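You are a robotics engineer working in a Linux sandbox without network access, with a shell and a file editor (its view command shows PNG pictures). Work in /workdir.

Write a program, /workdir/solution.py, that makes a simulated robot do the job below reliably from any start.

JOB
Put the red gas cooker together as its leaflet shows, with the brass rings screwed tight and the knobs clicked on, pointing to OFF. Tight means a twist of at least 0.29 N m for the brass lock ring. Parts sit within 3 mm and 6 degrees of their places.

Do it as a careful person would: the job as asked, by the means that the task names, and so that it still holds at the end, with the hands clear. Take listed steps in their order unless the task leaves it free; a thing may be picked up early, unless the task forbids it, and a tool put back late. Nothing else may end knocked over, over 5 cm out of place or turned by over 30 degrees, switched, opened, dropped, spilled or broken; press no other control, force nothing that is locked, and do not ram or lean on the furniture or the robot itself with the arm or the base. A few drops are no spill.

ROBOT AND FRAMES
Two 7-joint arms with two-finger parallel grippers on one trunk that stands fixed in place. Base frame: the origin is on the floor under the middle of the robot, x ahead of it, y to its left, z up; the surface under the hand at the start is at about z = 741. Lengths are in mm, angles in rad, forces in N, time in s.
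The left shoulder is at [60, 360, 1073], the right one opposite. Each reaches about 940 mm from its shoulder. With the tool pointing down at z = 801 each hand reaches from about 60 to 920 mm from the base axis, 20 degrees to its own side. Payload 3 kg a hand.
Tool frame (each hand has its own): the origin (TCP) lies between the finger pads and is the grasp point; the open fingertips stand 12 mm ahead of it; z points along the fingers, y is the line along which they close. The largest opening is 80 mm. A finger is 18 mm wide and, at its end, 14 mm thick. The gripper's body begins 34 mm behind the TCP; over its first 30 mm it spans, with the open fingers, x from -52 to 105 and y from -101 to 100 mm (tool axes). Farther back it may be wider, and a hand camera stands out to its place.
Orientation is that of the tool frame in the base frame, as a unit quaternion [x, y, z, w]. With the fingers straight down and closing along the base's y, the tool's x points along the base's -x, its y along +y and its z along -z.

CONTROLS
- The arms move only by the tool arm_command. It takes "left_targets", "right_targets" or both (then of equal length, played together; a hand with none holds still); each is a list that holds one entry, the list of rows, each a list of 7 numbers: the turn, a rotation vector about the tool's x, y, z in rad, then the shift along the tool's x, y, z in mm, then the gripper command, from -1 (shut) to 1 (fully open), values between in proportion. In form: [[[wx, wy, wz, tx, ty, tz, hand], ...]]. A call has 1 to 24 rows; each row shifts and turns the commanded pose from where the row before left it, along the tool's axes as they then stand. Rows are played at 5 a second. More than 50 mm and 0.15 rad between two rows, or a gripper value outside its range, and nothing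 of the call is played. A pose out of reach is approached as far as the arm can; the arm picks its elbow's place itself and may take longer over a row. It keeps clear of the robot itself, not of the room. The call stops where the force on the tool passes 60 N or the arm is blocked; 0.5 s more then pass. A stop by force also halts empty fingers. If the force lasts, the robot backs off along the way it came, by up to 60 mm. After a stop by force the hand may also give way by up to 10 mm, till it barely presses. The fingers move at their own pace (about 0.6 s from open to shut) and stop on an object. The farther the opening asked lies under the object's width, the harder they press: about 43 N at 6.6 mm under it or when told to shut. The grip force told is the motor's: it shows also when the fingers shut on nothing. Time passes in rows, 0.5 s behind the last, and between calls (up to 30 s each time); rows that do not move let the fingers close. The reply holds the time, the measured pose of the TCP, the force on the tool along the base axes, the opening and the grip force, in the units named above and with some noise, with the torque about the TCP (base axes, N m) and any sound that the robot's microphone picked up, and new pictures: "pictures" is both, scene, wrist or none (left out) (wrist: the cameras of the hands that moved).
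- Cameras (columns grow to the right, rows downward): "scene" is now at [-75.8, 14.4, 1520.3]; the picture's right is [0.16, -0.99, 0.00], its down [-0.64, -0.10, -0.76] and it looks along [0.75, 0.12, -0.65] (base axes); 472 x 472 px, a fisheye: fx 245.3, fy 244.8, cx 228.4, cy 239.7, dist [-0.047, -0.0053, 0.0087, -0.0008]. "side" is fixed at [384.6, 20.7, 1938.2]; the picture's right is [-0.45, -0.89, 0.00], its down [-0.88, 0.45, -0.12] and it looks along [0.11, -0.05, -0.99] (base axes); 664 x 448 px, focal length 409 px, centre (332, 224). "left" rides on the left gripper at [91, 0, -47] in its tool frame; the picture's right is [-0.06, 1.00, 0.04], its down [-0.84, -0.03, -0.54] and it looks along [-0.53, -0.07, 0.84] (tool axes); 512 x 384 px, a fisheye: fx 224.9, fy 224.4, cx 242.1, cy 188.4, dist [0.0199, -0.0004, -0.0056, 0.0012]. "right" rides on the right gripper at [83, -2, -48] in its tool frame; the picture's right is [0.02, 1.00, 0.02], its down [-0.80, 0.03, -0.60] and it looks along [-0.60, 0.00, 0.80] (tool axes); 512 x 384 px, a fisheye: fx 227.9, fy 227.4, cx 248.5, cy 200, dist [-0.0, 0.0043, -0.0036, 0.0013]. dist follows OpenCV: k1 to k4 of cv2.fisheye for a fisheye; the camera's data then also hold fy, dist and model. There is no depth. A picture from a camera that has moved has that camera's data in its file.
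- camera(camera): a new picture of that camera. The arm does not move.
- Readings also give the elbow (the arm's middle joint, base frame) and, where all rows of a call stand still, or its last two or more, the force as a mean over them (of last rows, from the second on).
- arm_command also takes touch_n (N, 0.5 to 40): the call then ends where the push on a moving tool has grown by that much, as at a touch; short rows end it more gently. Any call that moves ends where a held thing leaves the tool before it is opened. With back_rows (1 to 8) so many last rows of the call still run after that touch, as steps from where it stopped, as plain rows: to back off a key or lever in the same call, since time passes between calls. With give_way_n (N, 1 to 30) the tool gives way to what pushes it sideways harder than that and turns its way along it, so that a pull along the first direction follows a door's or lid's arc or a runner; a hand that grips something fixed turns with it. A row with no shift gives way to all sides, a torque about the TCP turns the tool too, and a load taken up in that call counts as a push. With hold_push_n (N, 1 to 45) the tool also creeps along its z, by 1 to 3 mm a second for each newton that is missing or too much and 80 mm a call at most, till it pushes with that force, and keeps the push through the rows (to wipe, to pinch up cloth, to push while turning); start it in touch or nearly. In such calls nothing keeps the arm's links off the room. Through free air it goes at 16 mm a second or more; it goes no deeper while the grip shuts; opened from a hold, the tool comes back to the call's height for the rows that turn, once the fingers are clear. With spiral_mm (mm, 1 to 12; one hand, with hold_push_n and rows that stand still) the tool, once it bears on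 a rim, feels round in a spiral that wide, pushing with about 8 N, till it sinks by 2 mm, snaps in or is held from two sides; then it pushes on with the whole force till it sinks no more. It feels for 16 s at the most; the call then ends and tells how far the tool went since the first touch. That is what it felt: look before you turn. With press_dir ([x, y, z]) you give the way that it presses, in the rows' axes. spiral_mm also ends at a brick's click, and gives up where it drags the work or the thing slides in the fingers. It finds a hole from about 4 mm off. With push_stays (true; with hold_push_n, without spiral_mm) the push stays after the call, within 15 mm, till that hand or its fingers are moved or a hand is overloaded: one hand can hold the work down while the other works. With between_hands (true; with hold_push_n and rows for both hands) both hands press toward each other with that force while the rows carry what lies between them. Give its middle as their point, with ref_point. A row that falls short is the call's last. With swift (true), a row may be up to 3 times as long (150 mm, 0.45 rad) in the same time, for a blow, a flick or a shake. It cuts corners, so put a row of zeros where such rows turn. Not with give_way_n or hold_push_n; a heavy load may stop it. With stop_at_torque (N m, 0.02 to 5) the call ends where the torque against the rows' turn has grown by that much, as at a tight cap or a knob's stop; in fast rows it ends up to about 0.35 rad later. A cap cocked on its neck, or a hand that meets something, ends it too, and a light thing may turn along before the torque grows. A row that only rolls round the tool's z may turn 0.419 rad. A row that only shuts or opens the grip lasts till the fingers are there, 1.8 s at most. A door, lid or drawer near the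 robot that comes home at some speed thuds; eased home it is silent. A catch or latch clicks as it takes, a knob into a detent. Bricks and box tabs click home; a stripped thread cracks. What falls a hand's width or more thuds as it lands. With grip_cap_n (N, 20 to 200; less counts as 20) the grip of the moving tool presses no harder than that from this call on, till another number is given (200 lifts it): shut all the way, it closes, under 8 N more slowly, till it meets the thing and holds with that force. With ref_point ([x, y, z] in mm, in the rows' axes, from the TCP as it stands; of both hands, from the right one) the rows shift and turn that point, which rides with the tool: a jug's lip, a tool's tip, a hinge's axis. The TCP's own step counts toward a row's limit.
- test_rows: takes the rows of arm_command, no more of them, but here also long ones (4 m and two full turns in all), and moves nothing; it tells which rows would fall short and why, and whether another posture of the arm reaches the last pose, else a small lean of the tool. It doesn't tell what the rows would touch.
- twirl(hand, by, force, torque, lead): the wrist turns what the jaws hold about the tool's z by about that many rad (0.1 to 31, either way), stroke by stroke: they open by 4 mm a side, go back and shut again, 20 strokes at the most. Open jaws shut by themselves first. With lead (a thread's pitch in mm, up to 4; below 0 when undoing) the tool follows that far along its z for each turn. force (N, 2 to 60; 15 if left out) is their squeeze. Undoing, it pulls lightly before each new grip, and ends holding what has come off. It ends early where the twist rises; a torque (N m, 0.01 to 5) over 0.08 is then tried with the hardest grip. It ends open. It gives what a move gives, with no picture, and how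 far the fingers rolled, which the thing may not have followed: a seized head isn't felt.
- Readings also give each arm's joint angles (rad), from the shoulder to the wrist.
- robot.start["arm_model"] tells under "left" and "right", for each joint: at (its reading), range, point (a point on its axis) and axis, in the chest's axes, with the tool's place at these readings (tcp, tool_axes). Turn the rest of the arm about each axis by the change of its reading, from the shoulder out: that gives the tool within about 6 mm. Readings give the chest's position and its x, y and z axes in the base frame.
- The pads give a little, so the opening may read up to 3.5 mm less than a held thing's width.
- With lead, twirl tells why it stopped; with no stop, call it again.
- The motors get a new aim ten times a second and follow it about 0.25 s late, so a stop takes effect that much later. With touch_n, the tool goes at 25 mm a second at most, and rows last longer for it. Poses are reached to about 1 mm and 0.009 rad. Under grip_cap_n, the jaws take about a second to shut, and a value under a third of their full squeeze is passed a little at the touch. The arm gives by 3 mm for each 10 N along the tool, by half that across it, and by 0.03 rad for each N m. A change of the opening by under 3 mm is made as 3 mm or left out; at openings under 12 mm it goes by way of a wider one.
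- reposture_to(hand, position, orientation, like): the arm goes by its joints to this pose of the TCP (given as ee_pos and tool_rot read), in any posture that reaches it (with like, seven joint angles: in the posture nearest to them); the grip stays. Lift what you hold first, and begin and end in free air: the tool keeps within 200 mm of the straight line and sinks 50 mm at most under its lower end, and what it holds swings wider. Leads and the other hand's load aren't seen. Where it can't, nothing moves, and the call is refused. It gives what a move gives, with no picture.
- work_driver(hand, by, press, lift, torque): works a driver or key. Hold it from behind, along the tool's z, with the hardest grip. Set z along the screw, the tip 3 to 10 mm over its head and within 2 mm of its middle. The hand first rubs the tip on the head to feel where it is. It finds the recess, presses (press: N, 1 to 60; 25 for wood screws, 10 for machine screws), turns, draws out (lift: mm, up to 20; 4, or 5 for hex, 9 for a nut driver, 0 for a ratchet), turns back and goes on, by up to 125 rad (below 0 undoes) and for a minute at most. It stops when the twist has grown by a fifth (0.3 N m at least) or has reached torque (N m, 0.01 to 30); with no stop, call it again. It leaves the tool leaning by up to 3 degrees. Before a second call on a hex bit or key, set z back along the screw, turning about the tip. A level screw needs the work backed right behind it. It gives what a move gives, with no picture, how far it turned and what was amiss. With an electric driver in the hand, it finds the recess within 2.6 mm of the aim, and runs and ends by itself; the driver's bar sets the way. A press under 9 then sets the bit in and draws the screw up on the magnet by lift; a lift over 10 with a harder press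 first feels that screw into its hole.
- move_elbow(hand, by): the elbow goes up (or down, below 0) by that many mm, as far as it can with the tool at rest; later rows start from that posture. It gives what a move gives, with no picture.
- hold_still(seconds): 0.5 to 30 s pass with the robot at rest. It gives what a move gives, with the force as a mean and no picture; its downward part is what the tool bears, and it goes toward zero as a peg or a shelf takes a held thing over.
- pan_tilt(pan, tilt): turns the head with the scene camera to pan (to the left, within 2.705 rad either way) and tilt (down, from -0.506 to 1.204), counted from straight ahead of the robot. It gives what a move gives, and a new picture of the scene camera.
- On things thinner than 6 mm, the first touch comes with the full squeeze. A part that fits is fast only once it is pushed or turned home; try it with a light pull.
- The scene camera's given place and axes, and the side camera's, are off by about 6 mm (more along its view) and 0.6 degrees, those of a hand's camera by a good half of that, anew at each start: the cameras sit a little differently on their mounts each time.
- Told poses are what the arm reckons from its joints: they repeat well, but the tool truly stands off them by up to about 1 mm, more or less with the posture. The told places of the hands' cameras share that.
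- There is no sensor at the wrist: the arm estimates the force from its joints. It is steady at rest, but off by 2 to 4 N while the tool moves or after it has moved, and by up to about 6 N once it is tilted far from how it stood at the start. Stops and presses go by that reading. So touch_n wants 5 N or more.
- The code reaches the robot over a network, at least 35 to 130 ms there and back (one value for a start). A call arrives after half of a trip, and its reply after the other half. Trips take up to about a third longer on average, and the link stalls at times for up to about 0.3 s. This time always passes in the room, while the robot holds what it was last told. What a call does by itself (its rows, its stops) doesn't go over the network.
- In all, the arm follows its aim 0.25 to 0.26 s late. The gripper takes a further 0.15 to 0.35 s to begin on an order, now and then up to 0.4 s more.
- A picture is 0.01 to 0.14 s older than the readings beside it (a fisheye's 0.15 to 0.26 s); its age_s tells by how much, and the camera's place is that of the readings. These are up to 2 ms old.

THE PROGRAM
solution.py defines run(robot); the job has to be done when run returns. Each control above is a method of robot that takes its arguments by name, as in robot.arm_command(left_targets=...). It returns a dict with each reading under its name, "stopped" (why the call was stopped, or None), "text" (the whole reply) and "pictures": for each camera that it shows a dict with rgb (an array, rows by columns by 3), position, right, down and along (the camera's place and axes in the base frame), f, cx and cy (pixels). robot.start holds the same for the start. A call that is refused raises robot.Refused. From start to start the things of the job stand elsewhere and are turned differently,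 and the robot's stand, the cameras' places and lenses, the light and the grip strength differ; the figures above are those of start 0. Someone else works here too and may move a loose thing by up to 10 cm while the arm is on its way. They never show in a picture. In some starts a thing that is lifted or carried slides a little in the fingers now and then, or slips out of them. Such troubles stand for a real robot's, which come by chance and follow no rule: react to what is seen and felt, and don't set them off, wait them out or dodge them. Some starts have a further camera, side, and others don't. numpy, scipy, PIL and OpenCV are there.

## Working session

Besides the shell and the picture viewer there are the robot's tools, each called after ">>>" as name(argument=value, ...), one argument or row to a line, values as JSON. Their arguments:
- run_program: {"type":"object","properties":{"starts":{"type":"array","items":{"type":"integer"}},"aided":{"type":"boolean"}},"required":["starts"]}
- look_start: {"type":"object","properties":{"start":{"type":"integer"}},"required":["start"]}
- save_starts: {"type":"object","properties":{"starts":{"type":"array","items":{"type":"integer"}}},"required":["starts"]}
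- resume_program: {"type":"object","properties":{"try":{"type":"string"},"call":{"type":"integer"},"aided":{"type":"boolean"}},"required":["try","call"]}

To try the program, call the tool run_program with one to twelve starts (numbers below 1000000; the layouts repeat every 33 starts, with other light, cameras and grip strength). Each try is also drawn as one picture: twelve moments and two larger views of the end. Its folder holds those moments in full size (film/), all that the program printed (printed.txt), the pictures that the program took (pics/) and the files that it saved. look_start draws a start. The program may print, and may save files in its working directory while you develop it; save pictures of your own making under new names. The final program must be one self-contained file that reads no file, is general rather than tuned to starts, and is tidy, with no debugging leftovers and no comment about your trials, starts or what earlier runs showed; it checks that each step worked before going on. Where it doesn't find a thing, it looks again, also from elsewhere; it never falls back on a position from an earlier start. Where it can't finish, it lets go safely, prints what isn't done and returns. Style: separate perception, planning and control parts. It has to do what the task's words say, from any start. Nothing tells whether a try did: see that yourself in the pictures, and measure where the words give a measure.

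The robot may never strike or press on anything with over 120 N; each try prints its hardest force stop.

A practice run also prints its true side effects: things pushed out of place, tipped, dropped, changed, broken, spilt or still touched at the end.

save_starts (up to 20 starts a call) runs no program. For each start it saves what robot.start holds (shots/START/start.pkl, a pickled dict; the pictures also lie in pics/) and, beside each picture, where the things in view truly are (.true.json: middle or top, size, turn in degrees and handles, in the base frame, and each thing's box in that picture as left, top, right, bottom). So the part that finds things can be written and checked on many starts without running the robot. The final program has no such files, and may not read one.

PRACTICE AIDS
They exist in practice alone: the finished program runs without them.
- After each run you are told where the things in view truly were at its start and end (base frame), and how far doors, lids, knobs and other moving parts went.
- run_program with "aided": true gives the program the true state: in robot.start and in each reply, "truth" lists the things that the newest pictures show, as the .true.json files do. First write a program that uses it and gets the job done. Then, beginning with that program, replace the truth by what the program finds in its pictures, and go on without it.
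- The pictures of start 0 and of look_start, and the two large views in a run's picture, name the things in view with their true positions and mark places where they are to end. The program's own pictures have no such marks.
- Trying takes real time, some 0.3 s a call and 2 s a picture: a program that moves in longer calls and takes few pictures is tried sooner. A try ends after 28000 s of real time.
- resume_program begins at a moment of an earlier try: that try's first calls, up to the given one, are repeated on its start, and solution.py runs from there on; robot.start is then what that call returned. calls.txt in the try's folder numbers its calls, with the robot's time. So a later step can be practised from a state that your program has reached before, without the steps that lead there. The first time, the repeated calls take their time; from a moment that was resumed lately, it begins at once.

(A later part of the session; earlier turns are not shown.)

```bash
cd /workdir && cat src/c_perception.py
```

```text
# ======================================================================================================
# Perception
# ======================================================================================================


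@dataclass
class Shot:
    """A picture of a hand camera, with the state of that hand."""
    side: str
    picture: dict
    tool: np.ndarray
    opening: float


class View:
    """A shot, made ready for measuring. mount is the correction of the camera's told place."""

    def __init__(self, shot, mount=None):
        self.shot = shot
        self.lens = picture = shot.picture
        told = np.eye(4)
        told[:3, :3] = Rotation.from_matrix(np.c_[picture["right"], picture["down"], picture["along"]]).as_matrix()
        told[:3, 3] = picture["position"]
        self.from_base = (np.eye(4) if mount is None else mount) @ np.linalg.inv(told)
        self.position = np.linalg.inv(self.from_base)[:3, 3]
        self.image = cv2.GaussianBlur(np.asarray(picture["rgb"], np.float32), (0, 0), 0.7)
        self.edges = edge_field(self.image)
        lit = cv2.medianBlur(np.asarray(picture["rgb"], np.uint8).max(2), 5) > 12
        self.clear = np.zeros(lit.shape, np.uint8)
        if lit.any():
            cv2.fillConvexPoly(self.clear, cv2.convexHull(cv2.findNonZero(lit.astype(np.uint8))), 1)
        self.clear = cv2.erode(self.clear, np.ones((9, 9)), borderValue=0)
        blocks = hand_blocks(shot.opening)
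        for points in (np.r_[blocks[0], blocks[2]], np.r_[blocks[1], blocks[3]]):
            self.hide(apply(shot.tool, points), 14 if mount is None else 2)
        for y in range(-100, 100, 20):
            self.hide(apply(shot.tool, block((-20, y, -90), (24, y + 20, -36), 50)), 14 if mount is None else 2)

    def hide(self, points, margin=2):
        """Leaves out the pixels that a body covers."""
        hull = cv2.convexHull(np.round(self.project(points)).astype(np.int32))
        cv2.fillConvexPoly(self.clear, hull, 0)
        cv2.polylines(self.clear, [hull], True, 0, 2 * margin)

    def blurred(self, width):
        """The view with wider edges, and without the fine ones."""
        view = copy.copy(self)
        view.edges = edge_field(cv2.GaussianBlur(self.image, (0, 0), width), 1.5)
        return view

    def pixels(self, points):
        """Where points of the camera's frame show."""
        lens = self.lens
        off_axis = np.maximum(np.hypot(points[..., 0], points[..., 1]), 1e-9)
        angle = np.arctan2(off_axis, points[..., 2])
        if lens.get("model") == "fisheye":
            bent = angle * np.polyval([*lens["dist"][::-1], 1], np.minimum(angle, 1.6) ** 2)
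        else:
            bent = np.tan(np.minimum(angle, 1.4))
        focal = [lens["f"], lens.get("fy", lens["f"])]
        return points[..., :2] * (bent / off_axis)[..., None] * focal + [lens["cx"], lens["cy"]]

    def project(self, points):
        return self.pixels(apply(self.from_base, points))

    def trace(self, outline, frames):
        """An outline's pixels, their normals, which of them face the camera and which are in clear view."""
        turn = np.swapaxes(frames[..., :3, :3], -1, -2)
        points = apply(frames, outline[:, 0])
        pixels = self.pixels(points)
        normals = unit(self.pixels(points + 0.1 * outline[:, 1] @ turn) - pixels)[..., ::-1] * [1, -1]
        facing = np.all([np.einsum("...i,...i", outline[:, i] @ turn, points) < 0 for i in (2, 3)], 0)
        return pixels, normals, facing, facing & (sample(self.clear, pixels, cv2.INTER_NEAREST) > 0)

    def match(self, outline, frames):
        """How well an outline lies on the picture's edges at each frame (up to 1), and how much of it shows."""
        pixels, normals, facing, shown = self.trace(outline, self.from_base @ frames)
        edges = sample(self.edges, pixels)
        nx, ny = normals[..., 0], normals[..., 1]
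        agreement = ((edges[..., 0] * (nx * nx - ny * ny) + edges[..., 1] * 2 * nx * ny) * shown).sum(-1)
        count, whole = shown.sum(-1), np.maximum(facing.sum(-1), 1)
        return agreement / np.maximum(count, 0.2 * whole), count / whole

    def worth(self, outline, frame):
        return self.match(outline, frame)[1] ** 2 * self.nearness(frame[:3, 3])

    def nearness(self, points):
        """A weight that favours points seen from near by and from above."""
        sight = self.position - points
        return (100 * sight[..., 2] / (sight ** 2).sum(-1)) ** 2

    def edge_offsets(self, pixels, normals, reach):
        """How far along its normal the strongest edge near each pixel lies, and whether there is one."""
        steps = np.arange(-reach - 0.5, reach + 0.51, 0.25)
        profile = sample(self.image, pixels[:, None] + steps[:, None] * normals[:, None], cv2.INTER_CUBIC)
        slope = np.linalg.norm(profile[:, 4:] - profile[:, :-4], axis=2)
        before, at, after = slope[:, :-2], slope[:, 1:-1], slope[:, 2:]
        steps = steps[3:-3]
        peaks = np.where((at >= before) & (at > after) & (at > 4), at / (1 + 2 * (steps / reach) ** 2), 0)
        best = np.arange(len(pixels)), peaks.argmax(1)
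        bend = np.minimum(before[best] - 2 * at[best] + after[best], -1e-6)
        return steps[best[1]] + 0.125 * (before[best] - after[best]) / bend, peaks[best] > 0


def edge_field(image, coarseness=1):
    """For each pixel, the direction across its edge as a doubled angle, of length 0 (no edge) to 1."""
    dx, dy = (cv2.Sobel(image, cv2.CV_32F, *order, scale=1 / 8) for order in ((1, 0), (0, 1)))
    mean = np.full((1, 3), 1 / 3)
    xx, xy, yy = (cv2.GaussianBlur(cv2.transform(p, mean), (0, 0), 0.6) for p in (dx * dx, dx * dy, dy * dy))
    faint = coarseness * (1.2 + 0.018 * cv2.GaussianBlur(cv2.transform(image, mean), (0, 0), 2))
    return np.dstack([xx - yy, 2 * xy]) / (xx + yy + faint ** 2)[..., None]


def sample(image, pixels, method=cv2.INTER_LINEAR):
    rows = pixels.reshape(-1, pixels.shape[-2], 2).astype(np.float32)
    return cv2.remap(image, rows, None, method).reshape(pixels.shape[:-1] + image.shape[2:])


def fit_outline(outline, views, frames_of, guess, spread, reaches, start=None):
    """Adjusts numbers x, known as guess +- spread, till the outline lies on the edges of all the views.

    frames_of(x) gives the outline's frame in each camera's axes; reaches are the search widths in pixels.
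    """
    x = np.array(guess if start is None else start, float)
    spread = np.asarray(spread, float)
    for reach in reaches:
        frames = frames_of(x)
        changes = np.array([(frames_of(x + step) - frames) / 1e-3 for step in np.diag(1e-3 * spread)])
        slopes, gaps = [], []
        for i, view in enumerate(views):
            pixels, normals, _, shown = view.trace(outline, frames[i])
            offsets, found = view.edge_offsets(pixels, normals, reach)
            points = apply(frames[i], outline[:, 0])
            pull = np.stack([((view.pixels(points + step) - pixels) * normals).sum(1) / 0.01
                             for step in 0.01 * np.eye(3)], 1)
            slopes.append((apply(changes[:, i], outline[:, 0]) * pull).sum(2).T[shown & found])
            gaps.append(offsets[shown & found])
        slopes, gaps = np.concatenate(slopes), np.concatenate(gaps)
        step = np.zeros(len(x))
        for _ in range(4):
            weighted = slopes.T / (1 + ((gaps - slopes @ step) / (0.3 * reach)) ** 2)
            step = np.linalg.solve(weighted @ slopes + np.eye(len(x)), weighted @ gaps - (x - guess) / spread)
        x += step * spread
    return x


def match_all(outline, views, frames):
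    """The match of an outline over several views; near and steep views count most."""
    total, weights = 0, 1e-9
    for view in views:
        quality, shown = view.match(outline, frames)
        weight = shown ** 2 * view.nearness(frames[..., :3, 3])
        total, weights = total + weight * quality, weights + weight
    return total / weights


def match_many(outline, views, frames):
    sparse = outline[::min(1 + len(outline) // 150, 3)]
    return np.concatenate([match_all(sparse, views, frames[i:i + 500]) for i in range(0, len(frames), 500)])


def track(outline, views, frame, offsets, spread):
    """Finds an outline near a frame: tries the offsets, then fits. Gives the frame and its match."""
    quality = match_many(outline, views, frame @ motion(offsets))
    cameras = np.array([view.from_base for view in views])
    x = fit_outline(outline, views, lambda x: cameras @ frame @ motion(x), np.zeros(6), spread,
                    (3, 2.5, 2, 1.5, 1.5), offsets[quality.argmax()])
    frame = frame @ motion(x)
    return frame, float(match_all(outline, views, frame))


class Plan:
    """A grid over the table, for looking at it from above."""
    STEP = 2.5
    POINTS = np.stack(np.meshgrid(np.arange(200, 1100, STEP), np.arange(-760, 760, STEP), indexing="ij"), -1)

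    @classmethod
    def of(cls, view, z):
        """The view as if all of it lay at height z, and how much it is worth at each point."""
        points = np.dstack([cls.POINTS, np.full(cls.POINTS.shape[:2], z)])
        pixels = view.project(points)
        worth = view.nearness(points) * (unit(view.position - points)[..., 2] > 0.5)
        return sample(view.image, pixels), (worth * sample(view.clear, pixels, cv2.INTER_NEAREST)).astype(np.float32)


def spot_cooker(views, z, sizes, marks):
    """The rough frame and size of the cooker, from the red oblong at height z and the marks on it, or None."""
    votes, total = 0, 1e-6
    for view in views:
        image, worth = Plan.of(view, z)
        red, green, blue = np.moveaxis(image, 2, 0)
        votes, total = votes + worth * ((red > 1.8 * green + 8) & (red > 1.2 * blue)), total + worth
    around = Plan.POINTS[:201, :201] - Plan.POINTS[100, 100]
    trials = []
    for size, yaw in lattice(sizes, span(87, 3)):
        outside = (np.abs(around @ upright([0, 0, 0], yaw)[:2, :2]) - size * COOKER_HALF).max(-1)
        oblong = np.clip(0.5 - outside / Plan.STEP, 0, 1)
        fit = cv2.filter2D(votes / total, -1, oblong) - 0.6 * oblong.sum()
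        trials.append((fit.max(), upright([*Plan.POINTS.reshape(-1, 2)[fit.argmax()], z], yaw), size))
    _, frame, size = max(trials, key=lambda trial: trial[0])
    outline = sized(marks, size)
    offsets = lattice(span(27, 3), span(18, 3), span(14, 7), [0], [0], span(4.5, 1.5))
    for view in sorted(views, key=lambda view: -view.worth(outline, frame))[:3]:
        found, quality = track(outline, [view], frame, offsets, [20, 20, 20, 0.3, 0.3, 4])
        if quality > 0.45:
            return upright([*found[:2, 3], z], yaw_of(found)), size
    return None


def calibrate(views, frame, size):
    """Fits the cooker's frame and size and both cameras' mounts to views of the bare cooker."""
    def scaled(k):
        return np.diag([k, k, k, 1])

    def placed(x, shifts):
        return motion(np.c_[shifts, 0 * shifts]) @ upright(x[:3], x[3]) @ scaled(x[4])

    def mounts_of(x):
        return dict(zip(SIDES, motion(x[5:17].reshape(2, 6))))

    def frames_of(x):
        mounts = mounts_of(x)
        return np.array([mounts[v.shot.side] @ v.from_base for v in views]) @ placed(x, x[17:].reshape(-1, 3))

    views = [view for view in views if unit(view.position - frame[:3, 3])[2] > 0.55
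             and view.match(COOKER_OUTLINE, frame)[1] > 0.5]
    shifts = lattice(span(15, 2.5), span(15, 2.5), span(18, 6))
    trials = []
    for yaw in yaw_of(frame) + span(1, 1):
        x = np.r_[frame[:3, 3], yaw, size]
        quality = np.array([view.match(COOKER_OUTLINE[::3], placed(x, shifts))[0] for view in views])
        trials.append((quality.max(1).mean(), np.r_[x, np.zeros(12), shifts[quality.argmax(1)].ravel()]))
    start = max(trials, key=lambda trial: trial[0])[1]
    spread = [30, 30, 0.3, 5, 0.1] + [3, 3, 5, 0.4, 0.4, 0.4] * 2 + [0.3] * 3 * len(views)
    x = fit_outline(COOKER_OUTLINE, views, frames_of, np.r_[start[:17], 0 * start[17:]], spread,
                    (3, 3, 2.5, 2, 2, 1.5, 1.5, 1.5), start)
    quality = [view.match(COOKER_OUTLINE, np.linalg.inv(view.from_base) @ seen)[0]
               for view, seen in zip(views, frames_of(x))]
    return upright(x[:3], x[3]), x[4], mounts_of(x), float(np.median(quality))


def rim_maps(views, table, size, kinds):
    """For each kind of part, how well its circles show at each point of the plan."""
    maps = {}
    for height, group in itertools.groupby(sorted(kinds, key=lambda kind: kind.rims), lambda kind: kind.rims[0]):
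        edges, total = 0, 1e-4
        for view in views:
            image, worth = Plan.of(view, table + size * height)
            worth = cv2.erode(worth, np.ones((3, 3)))[..., None]
            edges, total = edges + worth * edge_field(image, 2), total + worth
        for kind in group:
            reach = int(size * kind.radius / Plan.STEP) + 4
            rows, columns = Plan.STEP * np.mgrid[-reach:reach + 1, -reach:reach + 1]
            rim = sum(np.exp(-((np.hypot(rows, columns) - size * radius) / 2) ** 2) for radius in kind.rims[1:])
            doubled = 2 * np.arctan2(rows, columns)
            maps[kind] = sum(cv2.filter2D((edges / total)[..., i], -1, rim * wave(doubled) / rim.sum())
                             for i, wave in enumerate((np.cos, np.sin)))
    return maps


def has_colour(views, kind, size, frame):
    """Whether what lies at this frame has the kind's colour, judged against what is round it."""
    body = np.concatenate([circle(share * kind.radius, kind.rims[0])[:, 0] for share in (0.8, 0.9)])
    ground = np.concatenate([circle(kind.radius + gap, 0)[:, 0] for gap in (12, 20)])
    tones, weights = [], []
    for view in views:
        own, around = (np.median(sample(view.image, view.project(apply(frame, size * points))), 0)
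                       for points in (body, ground))
        tones.append(np.log((own + 6) / (around + 6)))
        weights.append(view.worth(sized(kind.outline, size), frame) + 1e-12)
    red, green, blue = np.average(tones, 0, np.sqrt(weights))
    seen = "brass" if (red + green) / 2 - blue > 0.26 else "black" if green < -0.48 else "steel"
    return kind.colour in (seen, "any")


def pointer_yaw(views, size, frame):
    """The turn, from this frame, at which a knob's white pointer stands out most."""
    yaws = np.arange(0.0, 360, 3)
    spots = size * np.array([[x, y, KNOB.height] for y in (0, -4, 4) for x in (5, 8, 11, 13)])
    lanes = apply(frame @ motion(yaws[:, None] * [0, 0, 0, 0, 0, 1]), spots)
    contrast = 0
    for view in views:
        light = np.sqrt(sample(view.image, view.project(lanes)).min(-1)).reshape(-1, 3, 4)
        weight = view.worth(sized(KNOB.outline, size), frame)
        contrast = contrast + weight * (light[:, 0] - light[:, 1:].max(1)).mean(1)
    return yaws[np.argmax(contrast)]


def locate(views, kind, size, frame, reach):
    """Finds an upright part within reach of a frame, turned any way. Gives its frame and its match."""
    outline = sized(kind.outline, size)
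    shifts = span(reach, 1.5 if kind.radius < 40 else 2)
    spread = [10, 10, 0.3, 0.01, 0.01, 100 if kind.period else 0.01]
    if kind is KNOB:
        frame, _ = track(sized(KNOB_SKIRT, size), views, frame, lattice(shifts, shifts, *[[0]] * 4), spread[:5] + [0.01])
        frame = frame @ upright([0, 0, 0], pointer_yaw(views, size, frame))
        return track(outline, views, frame, np.zeros((1, 6)), spread)
    yaws = span(kind.period / 2, 3) if kind.period else [0]
    return track(outline, views, frame, lattice(shifts, shifts, [0], [0], [0], yaws), spread)


def search_any_way_up(views, kind, size, spot, tilts):
    """Finds a part that lies any way up near a spot, on the ground there or on something. Gives frame and match."""
    random = np.random.default_rng(0)
    foot = upright([0, 0, -size * kind.height / 2])
    outline = moved(sized(all_round(kind), size), foot)
    count = 5000 if kind.barrel else 24000
    angles = random.uniform([0, tilts[0], 0], [360, tilts[1], 360], (count, 3))
    frames = motion(np.c_[np.zeros((count, 3)), Rotation.from_euler("ZYZ", angles, True).as_rotvec(degrees=True)])
    lowest = apply(frames @ foot, corners(kind, size)[::3])[..., 2].min(1)
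    frames[:, :3, 3] = spot + np.c_[random.normal(0, 0.3 * kind.radius, (count, 2)),
                                    random.uniform(-25, 25, count).clip(0) - lowest]
    coarse = [view.blurred(1 + kind.radius / 40) for view in views]
    for stage, jitter in ((coarse, 4), (coarse, 3), (coarse, 2), (views, 1.2), (views, 0)):
        best = frames[np.argsort(-match_many(outline, stage, frames))[:80]]
        jitter *= np.r_[1, 1, 1.5, [90 / kind.radius] * 3]
        frames = np.r_[best, np.repeat(best, 15, 0) @ motion(random.normal(0, 1, (1200, 6)) * jitter)]
    frame, quality = track(outline, views, frames[0], np.zeros((1, 6)), [5, 5, 5, 15, 15, 15])
    return frame @ foot, quality


def find_leaflet(views, cooker, table):
    """The frame and size of the leaflet; if it does not show clearly, a larger one in its stead."""
    behind = cooker @ upright([125, 0, table - cooker[2, 3]])
    views = sorted(views, key=lambda view: -view.worth(LEAFLET_OUTLINE, behind))[:4]
    offsets = lattice(span(30, 5), span(80, 4), [0], [0], [0], span(7.5, 2.5))
    trials = [(*track(sized(LEAFLET_OUTLINE, size), views, behind, offsets, [50, 50, 0.1, 0.01, 0.01, 10]), size)
              for size in 1 + span(0.075, 0.025)]
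    frame, quality, size = max(trials, key=lambda trial: trial[1])
    return (frame, size) if quality > 0.45 else (behind @ upright([-20, 0, 0]), 1.25)


@dataclass(eq=False)
class Part:
    kind: Kind
    frame: np.ndarray
    state: str = "loose"                          # loose, held or fitted
    side: str = ""                                # the burner that it is fitted to


class Scene:
    """What is known of the things on the table, and the ways to bring that up to date."""
    GOOD_MATCH = 0.5

    def __init__(self, cooker, size, mounts):
        self.cooker, self.size, self.mounts = cooker, size, mounts
        self.table = cooker[2, 3] - size * COOKER_HEIGHT
        self.parts = []
        self.leaflet = None
        self.clutter = np.zeros(Plan.POINTS.shape[:2], bool)

    def view(self, shot):
        return View(shot, self.mounts[shot.side])

    def outline(self, kind):
        return sized(kind.outline, self.size)

    def missing(self):
        return Counter(kind for kind, _ in PLACES) - Counter(part.kind for part in self.parts)

    def loose(self, kind):
        return [part for part in self.parts if part.kind is kind and part.state == "loose"]

    def seat(self, kind, side):
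        """The frame that a part is to end in."""
        place = (SPINDLES if kind is KNOB else BURNERS)[side]
        seat = self.cooker @ upright(self.size * np.r_[place, kind.seat], 45 if kind is STAND else 0)
        for part in self.parts:
            if kind.family == "cover" and part.kind.family == "spreader" and part.side == side:
                seat[:2, 3] += 0.7 * (part.frame[:2, 3] - seat[:2, 3])
        return seat

    def on_cooker(self, points, margin=0.0):
        local = (points[..., :2] - self.cooker[:2, 3]) @ self.cooker[:2, :2]
        return (np.abs(local) < self.size * COOKER_HALF + margin).all(-1)

    def taken(self, points, margin):
        """Whether points lie on the cooker or a known part, or within a margin of one."""
        taken = self.on_cooker(points, margin)
        for part in self.parts:
            taken |= np.linalg.norm(points[..., :2] - part.frame[:2, 3], axis=-1) < self.size * part.kind.radius + margin
        return taken

    def take_stock(self, views):
        """Forgets the loose parts that have gone from their places, then looks for all that are missing."""
        for part in [part for part in self.parts if part.state == "loose"]:
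            outline = self.outline(part.kind)
            good = [view for view in views if view.worth(outline, part.frame) > 0.03]
            if good and match_all(outline, good, part.frame) < 0.3:
                self.parts.remove(part)
        found = []
        for kind, strength in rim_maps(views, self.table, self.size, self.missing()).items():
            peaks = (strength == cv2.dilate(strength, np.ones((9, 9)))) & (strength > 0.25)
            peaks &= ~self.taken(Plan.POINTS, 0.7 * self.size * kind.radius)
            frames = (upright([*point, self.table]) for point in Plan.POINTS[peaks][np.argsort(-strength[peaks])][:60])
            for frame in itertools.islice((f for f in frames if has_colour(views, kind, self.size, f)), 7):
                found.append((kind, *locate(views, kind, self.size, frame, 3)))
        for kind, frame, quality in sorted(found, key=lambda entry: -entry[2]):
            if (quality > self.GOOD_MATCH + 0.08 and self.missing()[kind]
                    and not self.taken(frame[:3, 3], 0.7 * self.size * kind.radius)):
                self.parts.append(Part(kind, frame))

    def map_surroundings(self, views):
        """Notes the leaflet, and where the table is not bare: other things, and the table's edges."""
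        self.leaflet = find_leaflet(views, self.cooker, self.table)
        edges, total = 0, 1e-4
        for view in views:
            image, worth = Plan.of(view, self.table + 6)
            edges, total = edges + worth * np.linalg.norm(edge_field(image, 2), axis=2), total + worth
        busy = ((edges > 0.45 * total) & ~self.taken(Plan.POINTS, 16)).astype(np.uint8)
        busy = cv2.morphologyEx(busy, cv2.MORPH_OPEN, np.ones((2, 2)))
        self.clutter = cv2.dilate(cv2.morphologyEx(busy, cv2.MORPH_CLOSE, np.ones((9, 9))), np.ones((3, 3))) > 0

    def hide_part(self, view, kind, frame):
        for piece in solids(kind):
            view.hide(apply(frame, self.size * piece))

    def move_cooker(self, frame):
        for part in self.parts:
            if part.state != "held" and self.on_cooker(part.frame[:3, 3]):
                part.frame = frame @ np.linalg.inv(self.cooker) @ part.frame
        self.cooker = frame

    def update_cooker(self, shot, held=None):
        """Measures anew where the cooker stands; held is the kind and frame of a part that blocks the view."""
        view = self.view(shot)
        for part in self.parts:
            if part.state == "loose" or part.state == "fitted" and part.kind not in (BOWL, RING):
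                self.hide_part(view, part.kind, part.frame)
        if held:
            self.hide_part(view, *held)
        outline = sized(COOKER_OUTLINE, self.size)
        for shift, yaw in ((5, 1.5), (15, 4.5)):
            offsets = lattice(span(shift, 2.2), span(shift, 2.2), [0], [0], [0], span(yaw, 1.15))
            frame, quality = track(outline, [view], self.cooker, offsets, [100, 100, 0.3, 0.01, 0.01, 30])
            if quality > self.GOOD_MATCH - 0.05:
                self.move_cooker(frame)
                return True
        return False

    def find_cooker(self, views):
        """Finds the cooker in the views of a survey, wherever it has got to."""
        def measured():
            best = sorted(views, key=lambda view: -view.worth(SOCKET_OUTLINE, self.cooker))[:2]
            return any(self.update_cooker(view.shot) for view in best)

        if not measured():
            spotted = spot_cooker(views, self.cooker[2, 3], [self.size], SOCKET_OUTLINE)
            if spotted:
                self.move_cooker(spotted[0])
                measured()

    def update_part(self, shot, part):
        """Measures a loose part from close by. False if it is no longer there."""
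        views = [self.view(shot)]
        frame, quality = locate(views, part.kind, self.size, part.frame, 7)
        if quality > self.GOOD_MATCH - 0.05:
            part.frame = frame
        return quality > self.GOOD_MATCH - 0.05

    def held_frame(self, shot, kind, expected):
        """Where a part sits in the hand, as a frame in the tool's axes; None if it does not show."""
        in_tool, view = moved(self.outline(kind), expected), self.view(shot)
        best = None
        for slide, swing in ((1, 2), (10, 2 if kind.barrel else 12)):
            tip = 0 if kind.barrel else swing
            offsets = lattice([0], [0], -np.arange(-1, slide + 1), span(tip, 2), span(swing, 2), [0])
            offsets[:, :3] = offsets[:, :3] @ expected[:3, :3].T
            spread = [1 + slide / 4, 0.3 + tip, slide, 0.3 + tip, swing, 0.3 + min(tip, 3)]
            frame, quality = track(in_tool, [view], shot.tool, offsets, spread)
            if quality > (best[1] + 0.1 if best else 0.4):
                best = np.linalg.inv(shot.tool) @ frame @ expected, quality
            if quality > 0.7:
                break
        return best[0] if best else None

    def sits_well(self, kind, side, frame):
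        miss = np.linalg.inv(self.seat(kind, side)) @ frame
        turn = abs(wrap(yaw_of(miss), kind.period)) if kind.period else 0
        return np.linalg.norm(miss[:3, 3]) < 4.5 and max(tilt_of(miss), turn) < 6

    def frame_at_seat(self, shot, kind, side):
        """The frame of a part that lies on or near its seat; None if none shows there."""
        outline, view, seat = self.outline(kind), self.view(shot), self.seat(kind, side)
        best = None
        for shift, tilt in ((2, 0), (10, 16)):
            shifts, tilts = span(shift, 1 + shift / 10), span(tilt, 8)
            offsets = lattice(shifts, shifts, np.arange(0, tilt + 1, 5), tilts, tilts, [0])
            spread = [5, 5, 0.5 + tilt / 3, 0.5 + tilt / 3, 0.5 + tilt / 3, 10 if kind.period else 0.01]
            frame, quality = track(outline, [view], seat, offsets, spread)
            if quality > (best[1] + 0.15 if best else 0.4):
                best = frame, quality
            if quality > 0.6:
                break
        return best[0] if best else None
```

```bash
cd /workdir && cat src/d_planning.py src/e_control.py
```

```text
# ======================================================================================================
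# Planning
# ======================================================================================================

SHOULDER = np.array([60.0, 360.0, 1073.0])
UPPER_ARM, FOREARM, HAND_LENGTH, WRIST_OFFSET = 326.0, 393.0, 207.0, 88.0


def shoulder(side):
    return SHOULDER * [1, SIDES[side], 1]


def bearing(side, points):
    """The azimuth of points as seen from a shoulder."""
    way = np.asarray(points)[..., :2] - shoulder(side)[:2]
    return np.degrees(np.arctan2(way[..., 1], way[..., 0]))


def wound(side, tools):
    """The poses with their azimuths wound into the range of that arm's wrist."""
    tools = np.array(tools, float)
    middle = bearing(side, tools) + 135 * SIDES[side]
    tools[..., 3] = middle + wrap(tools[..., 3] - middle)
    return tools


def ramp(value, easy, limit):
    return np.maximum((value - easy) / (limit - easy), 0)


def posture(side, tools):
    """The wrist's distance from the shoulder at these poses, and its bend, sideways tilt and twist."""
    along = tool_frame(tools)[..., :3, 2]
    flange = tools[..., :3] - HAND_LENGTH * along
    outward = unit((flange - shoulder(side)) * [1, 1, 0])
    forward = (outward * along).sum(-1)
    wrist = flange - shoulder(side) - WRIST_OFFSET * unit(outward - forward[..., None] * along)
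    reach = np.linalg.norm(wrist, axis=-1)
    at_wrist = np.arccos(np.clip((reach ** 2 + FOREARM ** 2 - UPPER_ARM ** 2) / (2 * reach * FOREARM), -1, 1))
    bend = 78 - np.degrees(at_wrist - np.arcsin(wrist[..., 2] / reach) + np.arctan2(forward, -along[..., 2]))
    sideways = np.degrees(np.arcsin(np.cross(outward, along)[..., 2]))
    return reach, bend, sideways, SIDES[side] * (tools[..., 3] - bearing(side, flange))


def strain(side, tools):
    """How awkward poses are for an arm: 0 is easy, and from 1 on they are out of its range."""
    reach, bend, sideways, twist = posture(side, tools)
    across = -SIDES[side] * apply(tool_frame(tools), [-HAND_LENGTH * UP])[..., 0, 1]
    return np.max([ramp(reach, 660, 714), ramp(reach, 340, 260), ramp(bend, 10, -26), ramp(twist, 5, -18),
                   ramp(twist, 260, 288), ramp(np.abs(sideways), 8, 40), ramp(across, 0, 280)], 0)


def flip_risk(side, start, goal):
    """How near the wrist comes to flipping over between two poses: 0 is safe, and from 1 on it does."""
    _, bend, sideways, _ = posture(side, shifted(np.linspace(start, goal, 12), 60 * UP))
    crossing = sideways[:-1] * sideways[1:] < 0
    return np.max(crossing * ramp(bend[1:], 5, -15))


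@dataclass
class Grip:
    tool: np.ndarray                              # the tool's pose in the part's frame
    width: float                                  # of what is between the pads
    opening: float
    cost: float

    def poses(self, side, frame, yaws):
        """The tool's poses for a part that stands at the frame's place with these yaws."""
        frames = motion([[*frame[:3, 3], 0, 0, yaw] for yaw in yaws])
        angles = self.tool[3:] + np.outer(yaws, [1, 0, 0])
        return wound(side, np.c_[apply(frames, [self.tool[:3]])[:, 0], angles])


# The wall of a bowl slopes, so the hand rolls while it takes it up: the fingertips' radius and height, and the roll.
BOWL_PINCH = [(52.8, 6.6, 14), (52.8, 9, 26), (52.8, 27, 36)]
BOWL_LEVEL = (52.6, 8.3, 40)


def bowl_pose(size, way, radius, height, roll):
    tool = pose([-size * radius, 0, size * height], -90 * way, 0, roll * way)
    return shifted(tool, -FINGERTIP * tool_frame(tool)[:3, 2])


def grips(kind, size):
    """The ways to hold a kind of part."""
    def over(height, lean):
        return height + FINGERTIP * np.cos(np.radians(lean)) + 9 * abs(np.sin(np.radians(lean)))

    if kind is BOWL:
        return [Grip(bowl_pose(size, way, *BOWL_LEVEL), 2.5, 17, 0) for way in (-1, 1)]
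    if kind is KNOB:
        by_ridge = [Grip(pose([0, 0, over(14.6 * size + 2, lean)], azimuth, lean), 11.5 * size, 28, lean / 100)
                    for azimuth in (0, 180) for lean in (0, 12, 22, 32)]
        return by_ridge + [Grip(pose([0, 0, over(4, 22)], azimuth, 22), 32 * size, 48, 0.9)
                           for azimuth in (-135, -90, -45, 45, 90, 135)]
    if kind is STAND:
        return [Grip(pose([-43 * size, 0, over(54.5 * size - 6, lean)], azimuth, lean), 6 * size, 26,
                     abs(lean - 22) / 150 + azimuth / 600)
                for azimuth, leans in ((0, (0, 12, 22, 32)), (180, (0, -12, -25))) for lean in leans]
    width = 2 * size * kind.radius
    heights = {"ring": [4], "spreader": [3, 10], "cover": [2]}[kind.family]
    return [Grip(pose([0, 0, over(height, lean)], 0, lean), width, min(width + 15, 80), (abs(lean - 22) + 3 * height) / 100)
            for height in heights for lean in (0, 12, 22, 30, 38)]


def hull(kind):
    """A part as upright tubes: the foot of each, its inner and outer radius, and its height."""
    if kind is STAND:
        legs = [(*foot, 0, -50, 9, kind.height) for foot in 67 * np.r_[np.eye(2), -np.eye(2)]]
        return legs + [(0, 0, 0, -50, kind.radius, 24), (0, 0, 0, -50, 58, kind.height)]
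    return [(0, 0, 0, 53 if kind is BOWL else -50, kind.radius, kind.height)]


class Obstacles:
    """The things that the hand has to keep clear of, as simple shapes."""

    def __init__(self, scene, ignored=()):
        self.scene = scene
        posts = [(*socket, 0, -50, 8, 6) for socket in SOCKETS]
        posts += [(*spindle, 0, -50, 6, SPINDLE_HEIGHT) for spindle in SPINDLES.values()]
        things = [(scene.cooker, posts)] + [(part.frame, hull(part.kind)) for part in scene.parts if part not in ignored]
        self.tubes = [(apply(frame, [tube[:3]])[0], *tube[3:])
                      for frame, tubes in things for tube in scene.size * np.array(tubes)]
        self.clutter = Plan.STEP * cv2.distanceTransform((~scene.clutter).astype(np.uint8), cv2.DIST_L2, 3).clip(0, 200)

    def to_things(self, points):
        """The distance of each point from the nearest part, post or the leaflet."""
        frame, size = self.scene.leaflet
        x, y, z = np.moveaxis(apply(np.linalg.inv(frame), points), -1, 0)
        depth, half, height = size * LEAFLET_CORNER
        gaps = np.max([(z * depth - x * height) / np.hypot(depth, height), np.abs(y) - half, z - height], 0) - 14
        for foot, inner, outer, height in self.tubes:
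            radius = np.hypot(points[..., 0] - foot[0], points[..., 1] - foot[1])
            gaps = np.minimum(gaps, np.maximum(np.maximum(radius - outer, inner - radius), points[..., 2] - foot[2] - height))
        return gaps

    def to_cooker(self, points):
        local = apply(np.linalg.inv(self.scene.cooker), points)
        return np.maximum((np.abs(local[..., :2]) - self.scene.size * COOKER_HALF).max(-1), local[..., 2])

    def to_clutter(self, points):
        cells = (points[..., :2] - Plan.POINTS[0, 0]) / Plan.STEP
        return np.maximum(sample(self.clutter, cells[..., ::-1]), points[..., 2] - self.scene.table - CLUTTER_HEIGHT)

    def heights(self, points, margin):
        """The height of the tallest thing within a margin of each point."""
        scene = self.scene
        frame, size = scene.leaflet
        x, y, _ = np.moveaxis(apply(np.linalg.inv(frame), points), -1, 0)
        depth, half, height = size * LEAFLET_CORNER
        tops = [np.clip((x + margin) / depth, 0, 1) * height * (np.abs(y) < half + margin),
                np.where(self.to_clutter(points * [1, 1, 0]) < margin, CLUTTER_HEIGHT, 18),
                scene.on_cooker(points, margin) * scene.size * COOKER_HEIGHT]
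        tops = scene.table + np.max(tops, 0)
        burners = [(scene.seat(BOWL, side)[:3, 3], 0, 16, scene.size * TUBE_HEIGHT) for side in SIDES]
        for foot, _, outer, height in self.tubes + burners:
            near = np.hypot(points[..., 0] - foot[0], points[..., 1] - foot[1]) < outer + margin
            tops = np.maximum(tops, near * (foot[2] + height))
        return tops

    def crowding(self, tools, opening):
        """How near the hand comes to things at these poses: 0 is well clear, and from 1 on it may touch."""
        blocks = hand_blocks(opening)
        pads, rest = (apply(tool_frame(tools), np.concatenate(points)) for points in (blocks[:2], blocks[2:]))
        points = np.concatenate([pads, rest], -2)
        beside_cooker = np.where(self.scene.on_cooker(tools), np.inf, self.to_cooker(pads).min(-1))
        gap = np.min([self.to_things(points).min(-1), self.to_cooker(rest).min(-1), beside_cooker,
                      rest[..., 2].min(-1) - self.scene.table + 4], 0)
        return np.maximum(ramp(gap, 14, 2.5), ramp(self.to_clutter(points).min(-1), 14, -3))


@dataclass
class Transfer:
    """A way to take a part from where it lies to a goal."""
    side: str
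    grip: Grip
    pick: np.ndarray
    place: np.ndarray
    cost: float


@dataclass
class Load:
    """A part in a hand."""
    part: Part
    grip: Grip
    frame: np.ndarray                             # of the part, in the tool's axes
    pick: np.ndarray                              # the tool's pose where the part was taken


def best_first(transfers):
    return sorted((transfer for transfer in transfers if np.isfinite(transfer.cost)), key=lambda transfer: transfer.cost)


def bowl_pinch(size, grip, pick):
    """The poses by which a bowl is taken up, from the pose that would hold it level where it lies."""
    bowl = tool_frame(pick) @ np.linalg.inv(tool_frame(grip.tool))
    steps = [bowl_pose(size, np.sign(grip.tool[5]), *step) for step in BOWL_PINCH]
    return np.array([tool_pose(bowl @ tool_frame(step), pick[3]) for step in steps])


def burden(*measures):
    """A cost from measures that are 0 when all is well and 1 at their limits."""
    return np.where(np.max(measures, 0) < 1, np.sum(np.square(measures), 0), np.inf)


@contextmanager
def supposing(part, frame):
    """Lets a part stand elsewhere for a while, to plan what comes after."""
    true_frame, part.frame = part.frame, frame
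    yield
    part.frame = true_frame


class Planner:
    def __init__(self, scene):
        self.scene = scene
        self.setbacks = {side: [] for side in SIDES}

    def doubt(self, side, tools):
        """A cost for poses that are like those at which something has gone wrong."""
        return sum(0.4 * (np.abs(tools - other).max(-1) < 25) for other in self.setbacks[side])

    def obstacles(self, part):
        """The obstacles for work on a part: neither it nor what it is stacked on counts."""
        stacked = [other for other in self.scene.parts if other.state == "fitted" and part.kind is not KNOB
                   and other.kind.family in ("ring", "spreader", "cover")]
        return Obstacles(self.scene, [part] + stacked)

    def holds(self, part, side, grip, frame, obstacles, lifting, any_yaw=False):
        """The best few poses, each with its cost, for holding a part that stands at this frame."""
        period = 10 if any_yaw else part.kind.period or 10
        tools = grip.poses(side, frame, yaw_of(frame) + np.arange(0, 360, period))
        strains = np.maximum(strain(side, tools), strain(side, shifted(tools, 110 * UP)))
        tools, strains = tools[strains < 1], strains[strains < 1]
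        if not len(tools):
            return []
        if part.kind is BOWL and (lifting or any_yaw):
            pinches = np.array([bowl_pinch(self.scene.size, grip, tool) for tool in tools])
            strains = np.maximum(strains, strain(side, pinches[:, 0]))
            crowding = np.max([obstacles.crowding(pinches[:, i], opening)
                               for i, opening in enumerate((grip.opening, 3, 3))], 0)
        elif part.kind is BOWL:
            crowding = obstacles.crowding(shifted(tools, 3 * UP), 8)
        else:
            crowding = obstacles.crowding(tools, grip.opening if lifting else grip.width + 10)
        costs = burden(strains, crowding) + self.doubt(side, tools)
        return [(tools[i], costs[i]) for i in np.argsort(costs)[:5:2] if np.isfinite(costs[i])]

    def transfers(self, part, goal, fitting=True):
        """The ways to move a part to a goal, best first."""
        obstacles, found = self.obstacles(part), []
        for side, grip in itertools.product(SIDES, grips(part.kind, self.scene.size)):
            places = self.holds(part, side, grip, goal, obstacles, False, not fitting)
            picks = self.holds(part, side, grip, part.frame, obstacles, True) if places else []
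            for (pick, pick_cost), (place, place_cost) in itertools.product(picks, places):
                cost = grip.cost + pick_cost + place_cost + abs(pick[3] - place[3]) / 1500
                found.append(Transfer(side, grip, pick, place, cost + burden(flip_risk(side, pick, place))))
        return best_first(found)

    def first_move(self, places):
        """The part to begin with and the side that it goes to, so that a step's open places are filled most easily."""
        def cost(part, side):
            return min([transfer.cost for transfer in self.transfers(part, self.scene.seat(part.kind, side))] + [5])

        moves = [(part, side) for kind, side in places for part in self.scene.loose(kind)]
        totals = []
        for part, side in moves if len(moves) > 1 else []:
            totals.append(cost(part, side))
            with supposing(part, self.scene.seat(part.kind, side)):
                totals[-1] += 1.01 * sum(cost(*move) for move in moves if move[0] is not part and move[1] != side)
        return moves[np.argmin(totals) if totals else 0]

    def free_spots(self, part):
        """Places on the bare table between the arms where a part can be set down, roomiest first."""
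        scene, obstacles = self.scene, self.obstacles(part)
        spots = lattice(np.arange(400, 681, 20), np.arange(-260, 261, 20), [scene.table])
        room = np.min([obstacles.to_things(spots), obstacles.to_cooker(spots), obstacles.to_clutter(spots)], 0)
        room -= scene.size * part.kind.radius
        worth = np.where(room > 8, np.minimum(room, 45) - 0.08 * np.linalg.norm(spots[:, :2] - [520, 0], axis=1), -np.inf)
        while np.isfinite(worth.max()):
            spot = spots[worth.argmax()]
            yield spot
            worth[np.linalg.norm(spots - spot, axis=1) < 70] = -np.inf

    def relays(self, part, seat):
        """The ways to move a part to a free place from which it can go to its seat, best first."""
        found = []
        for spot in itertools.islice(self.free_spots(part), 4):
            for turn in (0, -40, 40) if part.kind.period else (0,):
                goal = upright(spot, yaw_of(seat) + turn)
                with supposing(part, goal):
                    onward = self.transfers(part, seat)
                for transfer in self.transfers(part, goal, fitting=False)[:3] if onward else []:
                    transfer.cost += onward[0].cost
                    found.append(transfer)
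        return best_first(found)

    def strokes(self, ring, azimuths):
        """The ways to turn a ring on its tube, best first. Each stroke turns clockwise from pick to place."""
        obstacles, found = self.obstacles(ring), []
        for side, grip in itertools.product(SIDES, grips(RING, self.scene.size)):
            tools = grip.poses(side, self.scene.seat(RING, ring.side), np.arange(0, 360, 5))
            tools = tools[np.argsort(-tools[:, 3])]
            costs = burden(strain(side, tools), 0.9 * obstacles.crowding(tools, grip.width + 10))
            costs += self.doubt(side, tools)
            options = []
            for first, count in itertools.product(range(len(tools)), (7, 9, 12, 15, 18, 24, 30)):
                if first + count < len(tools):
                    cost = costs[first:first + count + 1].max() + 15 / count + abs(tools[first, 3] - azimuths[side]) / 1500
                    options.append(Transfer(side, grip, tools[first], tools[first + count], cost))
            found.append(min(options, key=lambda stroke: stroke.cost))
        return best_first(found)

    def way_over(self, start, goal, load=None):
        """A way from one pose to another that passes over everything. A load is carried no higher than it need be."""
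        scene = self.scene
        way = [start, goal]
        for i, end in ((1, start), (-1, goal)):
            behind = (end[:2] - scene.cooker[:2, 3]) @ scene.cooker[:2, 0] - 20
            if behind > 10 and np.linalg.norm(goal[:2] - start[:2]) > 100:
                way.insert(i, shifted(end, -behind * scene.cooker[:3, 0]))
        way = between(way, 25 if load else 35, 8)
        body, margin = np.concatenate(hand_blocks(80)), 32
        if load:
            body = np.concatenate(hand_blocks(load.grip.width) + [apply(load.frame, corners(load.part.kind, scene.size))])
            margin = 10 + 0.2 * load.part.kind.radius
            way[1:-1, 2] = min(start[2], goal[2])
        points = apply(tool_frame(way), body)
        tops = Obstacles(scene, [load.part] if load else []).heights(points, margin)
        heights = maximum_filter1d(way[:, 2] + (tops + margin - points[..., 2]).max(1), 3).clip(way[:, 2])
        way[:, 2] = np.minimum(np.maximum.accumulate(heights), np.maximum.accumulate(heights[::-1])[::-1])
        return [*way, goal]


def within_reach(side, tool):
    """The pose, drawn toward the shoulder as far as the arm needs."""
    for _ in range(60):
        if strain(side, tool) < 0.6 or np.linalg.norm(tool[:2] - shoulder(side)[:2]) < 600:
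            break
        tool = shifted(tool, 10 * unit((shoulder(side) - tool[:3]) * [1, 1, 0]))
    return tool


def rest_pose(side):
    return pose([430, 480 * SIDES[side], 1060], 180 * SIDES[side])


SURVEY_SHIFTS = [(0, 0, 0), (30, 45, -30), (-10, -45, -15)]


def survey_poses(side):
    """Poses from which a hand's camera sees its half of the table."""
    sign = SIDES[side]
    return [pose([x, y * sign, 1030], azimuth * sign)
            for x, y, azimuth in ((470, 400, 180), (470, 100, 180), (720, 120, 170), (760, 380, 180))]


def calibration_poses(side, cooker):
    """Poses from which a hand's camera sees the cooker's top from three sides."""
    sign = SIDES[side]
    spot = apply(cooker, [[-15, 30 * sign, 0]])[0]
    back = unit((shoulder(side) - spot) * [1, 1, 0])
    return [within_reach(side, pose(spot + height * UP + retreat * back, bearing(side, spot) + turn * sign, lean))
            for turn, lean, height, retreat in ((180, 0, 150, 0), (90, 0, 150, 0), (15, 30, 135, 70))]


def feeling_pose(cooker):
    """A hand, and its pose with the fingertips on a bare spot of the cooker's top."""
    poses = {side: pose(apply(cooker, [[-70, 120 * sign, FINGERTIP]])[0], 150 * sign) for side, sign in SIDES.items()}
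    return min(poses.items(), key=lambda entry: np.linalg.norm(entry[1][:3] - shoulder(entry[0])))


# ======================================================================================================
# Control
# ======================================================================================================

SOFT_GRIP, FULL_GRIP = 26, 200
TOUCH, BUMP = 8, 20


class Trouble(Exception):
    """Something did not go as it should."""


class Arm:
    """One arm with its hand and camera. aim is the pose that it was last told."""

    def __init__(self, robot, side):
        self.robot, self.side, self.reply = robot, side, robot.start
        self.opening = 80.0
        self.heard = ""
        self.aim = self.wound_pose()

    def read(self, name):
        return np.array(self.reply[f"{self.side}_{name}"], float)

    def frame(self):
        return motion(np.r_[self.read("ee_pos"), Rotation.from_quat(self.read("tool_rot")).as_rotvec(degrees=True)])

    def pose(self):
        return tool_pose(self.frame(), self.aim[3])

    def wound_pose(self):
        joints = np.degrees(self.read("joint angles"))
        return tool_pose(self.frame(), SIDES[self.side] * (180 + joints[6] - joints[0] - joints[2]))

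    def width(self):
        return float(self.read("grip_width"))

    def force(self):
        return float(np.linalg.norm(self.read("ft_force")))

    def targets(self, poses):
        """The rows that lead from the first of the poses through the others."""
        frames = tool_frame(poses)
        steps = np.linalg.inv(frames[:-1]) @ frames[1:]
        turns = Rotation.from_matrix(steps[:, :3, :3]).as_rotvec()
        return {self.side + "_targets": [np.c_[turns, steps[:, :3, 3], np.full(len(steps), self.opening / 40 - 1)].tolist()]}

    def reaches(self, *way):
        turning = np.abs(np.diff([self.aim, *way], axis=0))[:, 3:].sum()
        poses = between([self.aim, *way], 1000, max(20, turning / (23 - len(way))))
        try:
            return "every row is in reach" in self.robot.test_rows(**self.targets(poses))["text"]
        except self.robot.Refused:
            return False

    def move(self, *way, step=40, turn=8, **options):
        """Moves along the way. Gives the reason if the robot stopped early."""
        poses = between([self.aim, *way], step, turn)
        for stretch in (poses[first:first + 25] for first in range(0, len(poses) - 1, 24)):
            try:
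                self.reply = self.robot.arm_command(**self.targets(stretch), **options)
            except self.robot.Refused as refusal:
                raise Trouble(f"a move was refused: {refusal}") from refusal
            self.heard += " ".join(line for line in self.reply["text"].splitlines() if line.startswith("heard"))
            self.aim, stopped = stretch[-1], self.reply["stopped"]
            if "hold_push_n" in options:
                self.aim = self.pose()
            if stopped or self.fell_short():
                self.aim = self.wound_pose()
                if not stopped:
                    raise Trouble(f"the {self.side} arm fell short of a pose")
                if "left the tool" in stopped:
                    raise Trouble(f"a part slipped out of the {self.side} hand")
                return stopped
        return None

    def fell_short(self):
        """Whether the tool is farther from its aim than the arm's giving explains."""
        miss = np.abs(self.pose() - self.aim)
        return np.linalg.norm(miss[:3]) > 12 + 0.6 * self.force() or miss[3:].max() > 8

    def travel(self, *way, **options):
        """Moves through free air and comes to rest. The next move makes up for what this one missed by."""
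        for _ in range(2):
            stopped = self.move(*way, way[-1], **options)
            if stopped:
                raise Trouble(f"the {self.side} arm was stopped: {stopped}")
            if self.force() > BUMP:
                raise Trouble(f"the {self.side} hand bears on something")
            self.aim, way = self.pose(), way[-1:]
            if np.abs(self.aim - way[0]).max() < 4:
                return
        raise Trouble(f"the {self.side} arm fell short of a pose")

    def feel(self, *way, step=2.5, force=TOUCH):
        """Moves slowly till the end of the way or a touch. Gives how far over the end it stopped."""
        self.move(*way, step=step, touch_n=force)
        return self.pose()[2] - way[-1][2]

    def feel_round(self):
        """Bears down lightly and feels round in a small spiral till the held part sinks in."""
        down = -self.frame()[2, :3]
        self.move(self.aim, self.aim, hold_push_n=TOUCH, spiral_mm=3.5, press_dir=down.tolist())

    def grip(self, opening, force=FULL_GRIP):
        self.opening = min(opening, 80)
        self.move(self.aim, grip_cap_n=force)

    def shot(self):
        picture = self.robot.camera(camera=self.side)["pictures"][self.side]
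        return Shot(self.side, picture, self.frame(), self.width())

    def wrist_flipped(self):
        return abs(self.read("joint angles")[4]) > 2

    def elbow_aside(self):
        joints = self.read("joint angles")
        return abs(joints[2]) > 0.7 or abs(joints[4]) > 0.5

    def reposture(self, tool):
        """Goes by the joints to a pose, with the elbow over the line from the shoulder to the hand."""
        swing = SIDES[self.side] * np.radians(bearing(self.side, tool))
        like = [swing, -0.5, 0, 2.6, 0, 1.1, swing + np.radians(SIDES[self.side] * tool[3] - 180)]
        turn = Rotation.from_matrix(tool_frame(tool)[:3, :3]).as_quat()
        with suppress(self.robot.Refused):
            self.reply = self.robot.reposture_to(hand=self.side, position=tool[:3].tolist(),
                                                 orientation=turn.tolist(), like=[*map(float, like)])
        self.aim = self.wound_pose()
```

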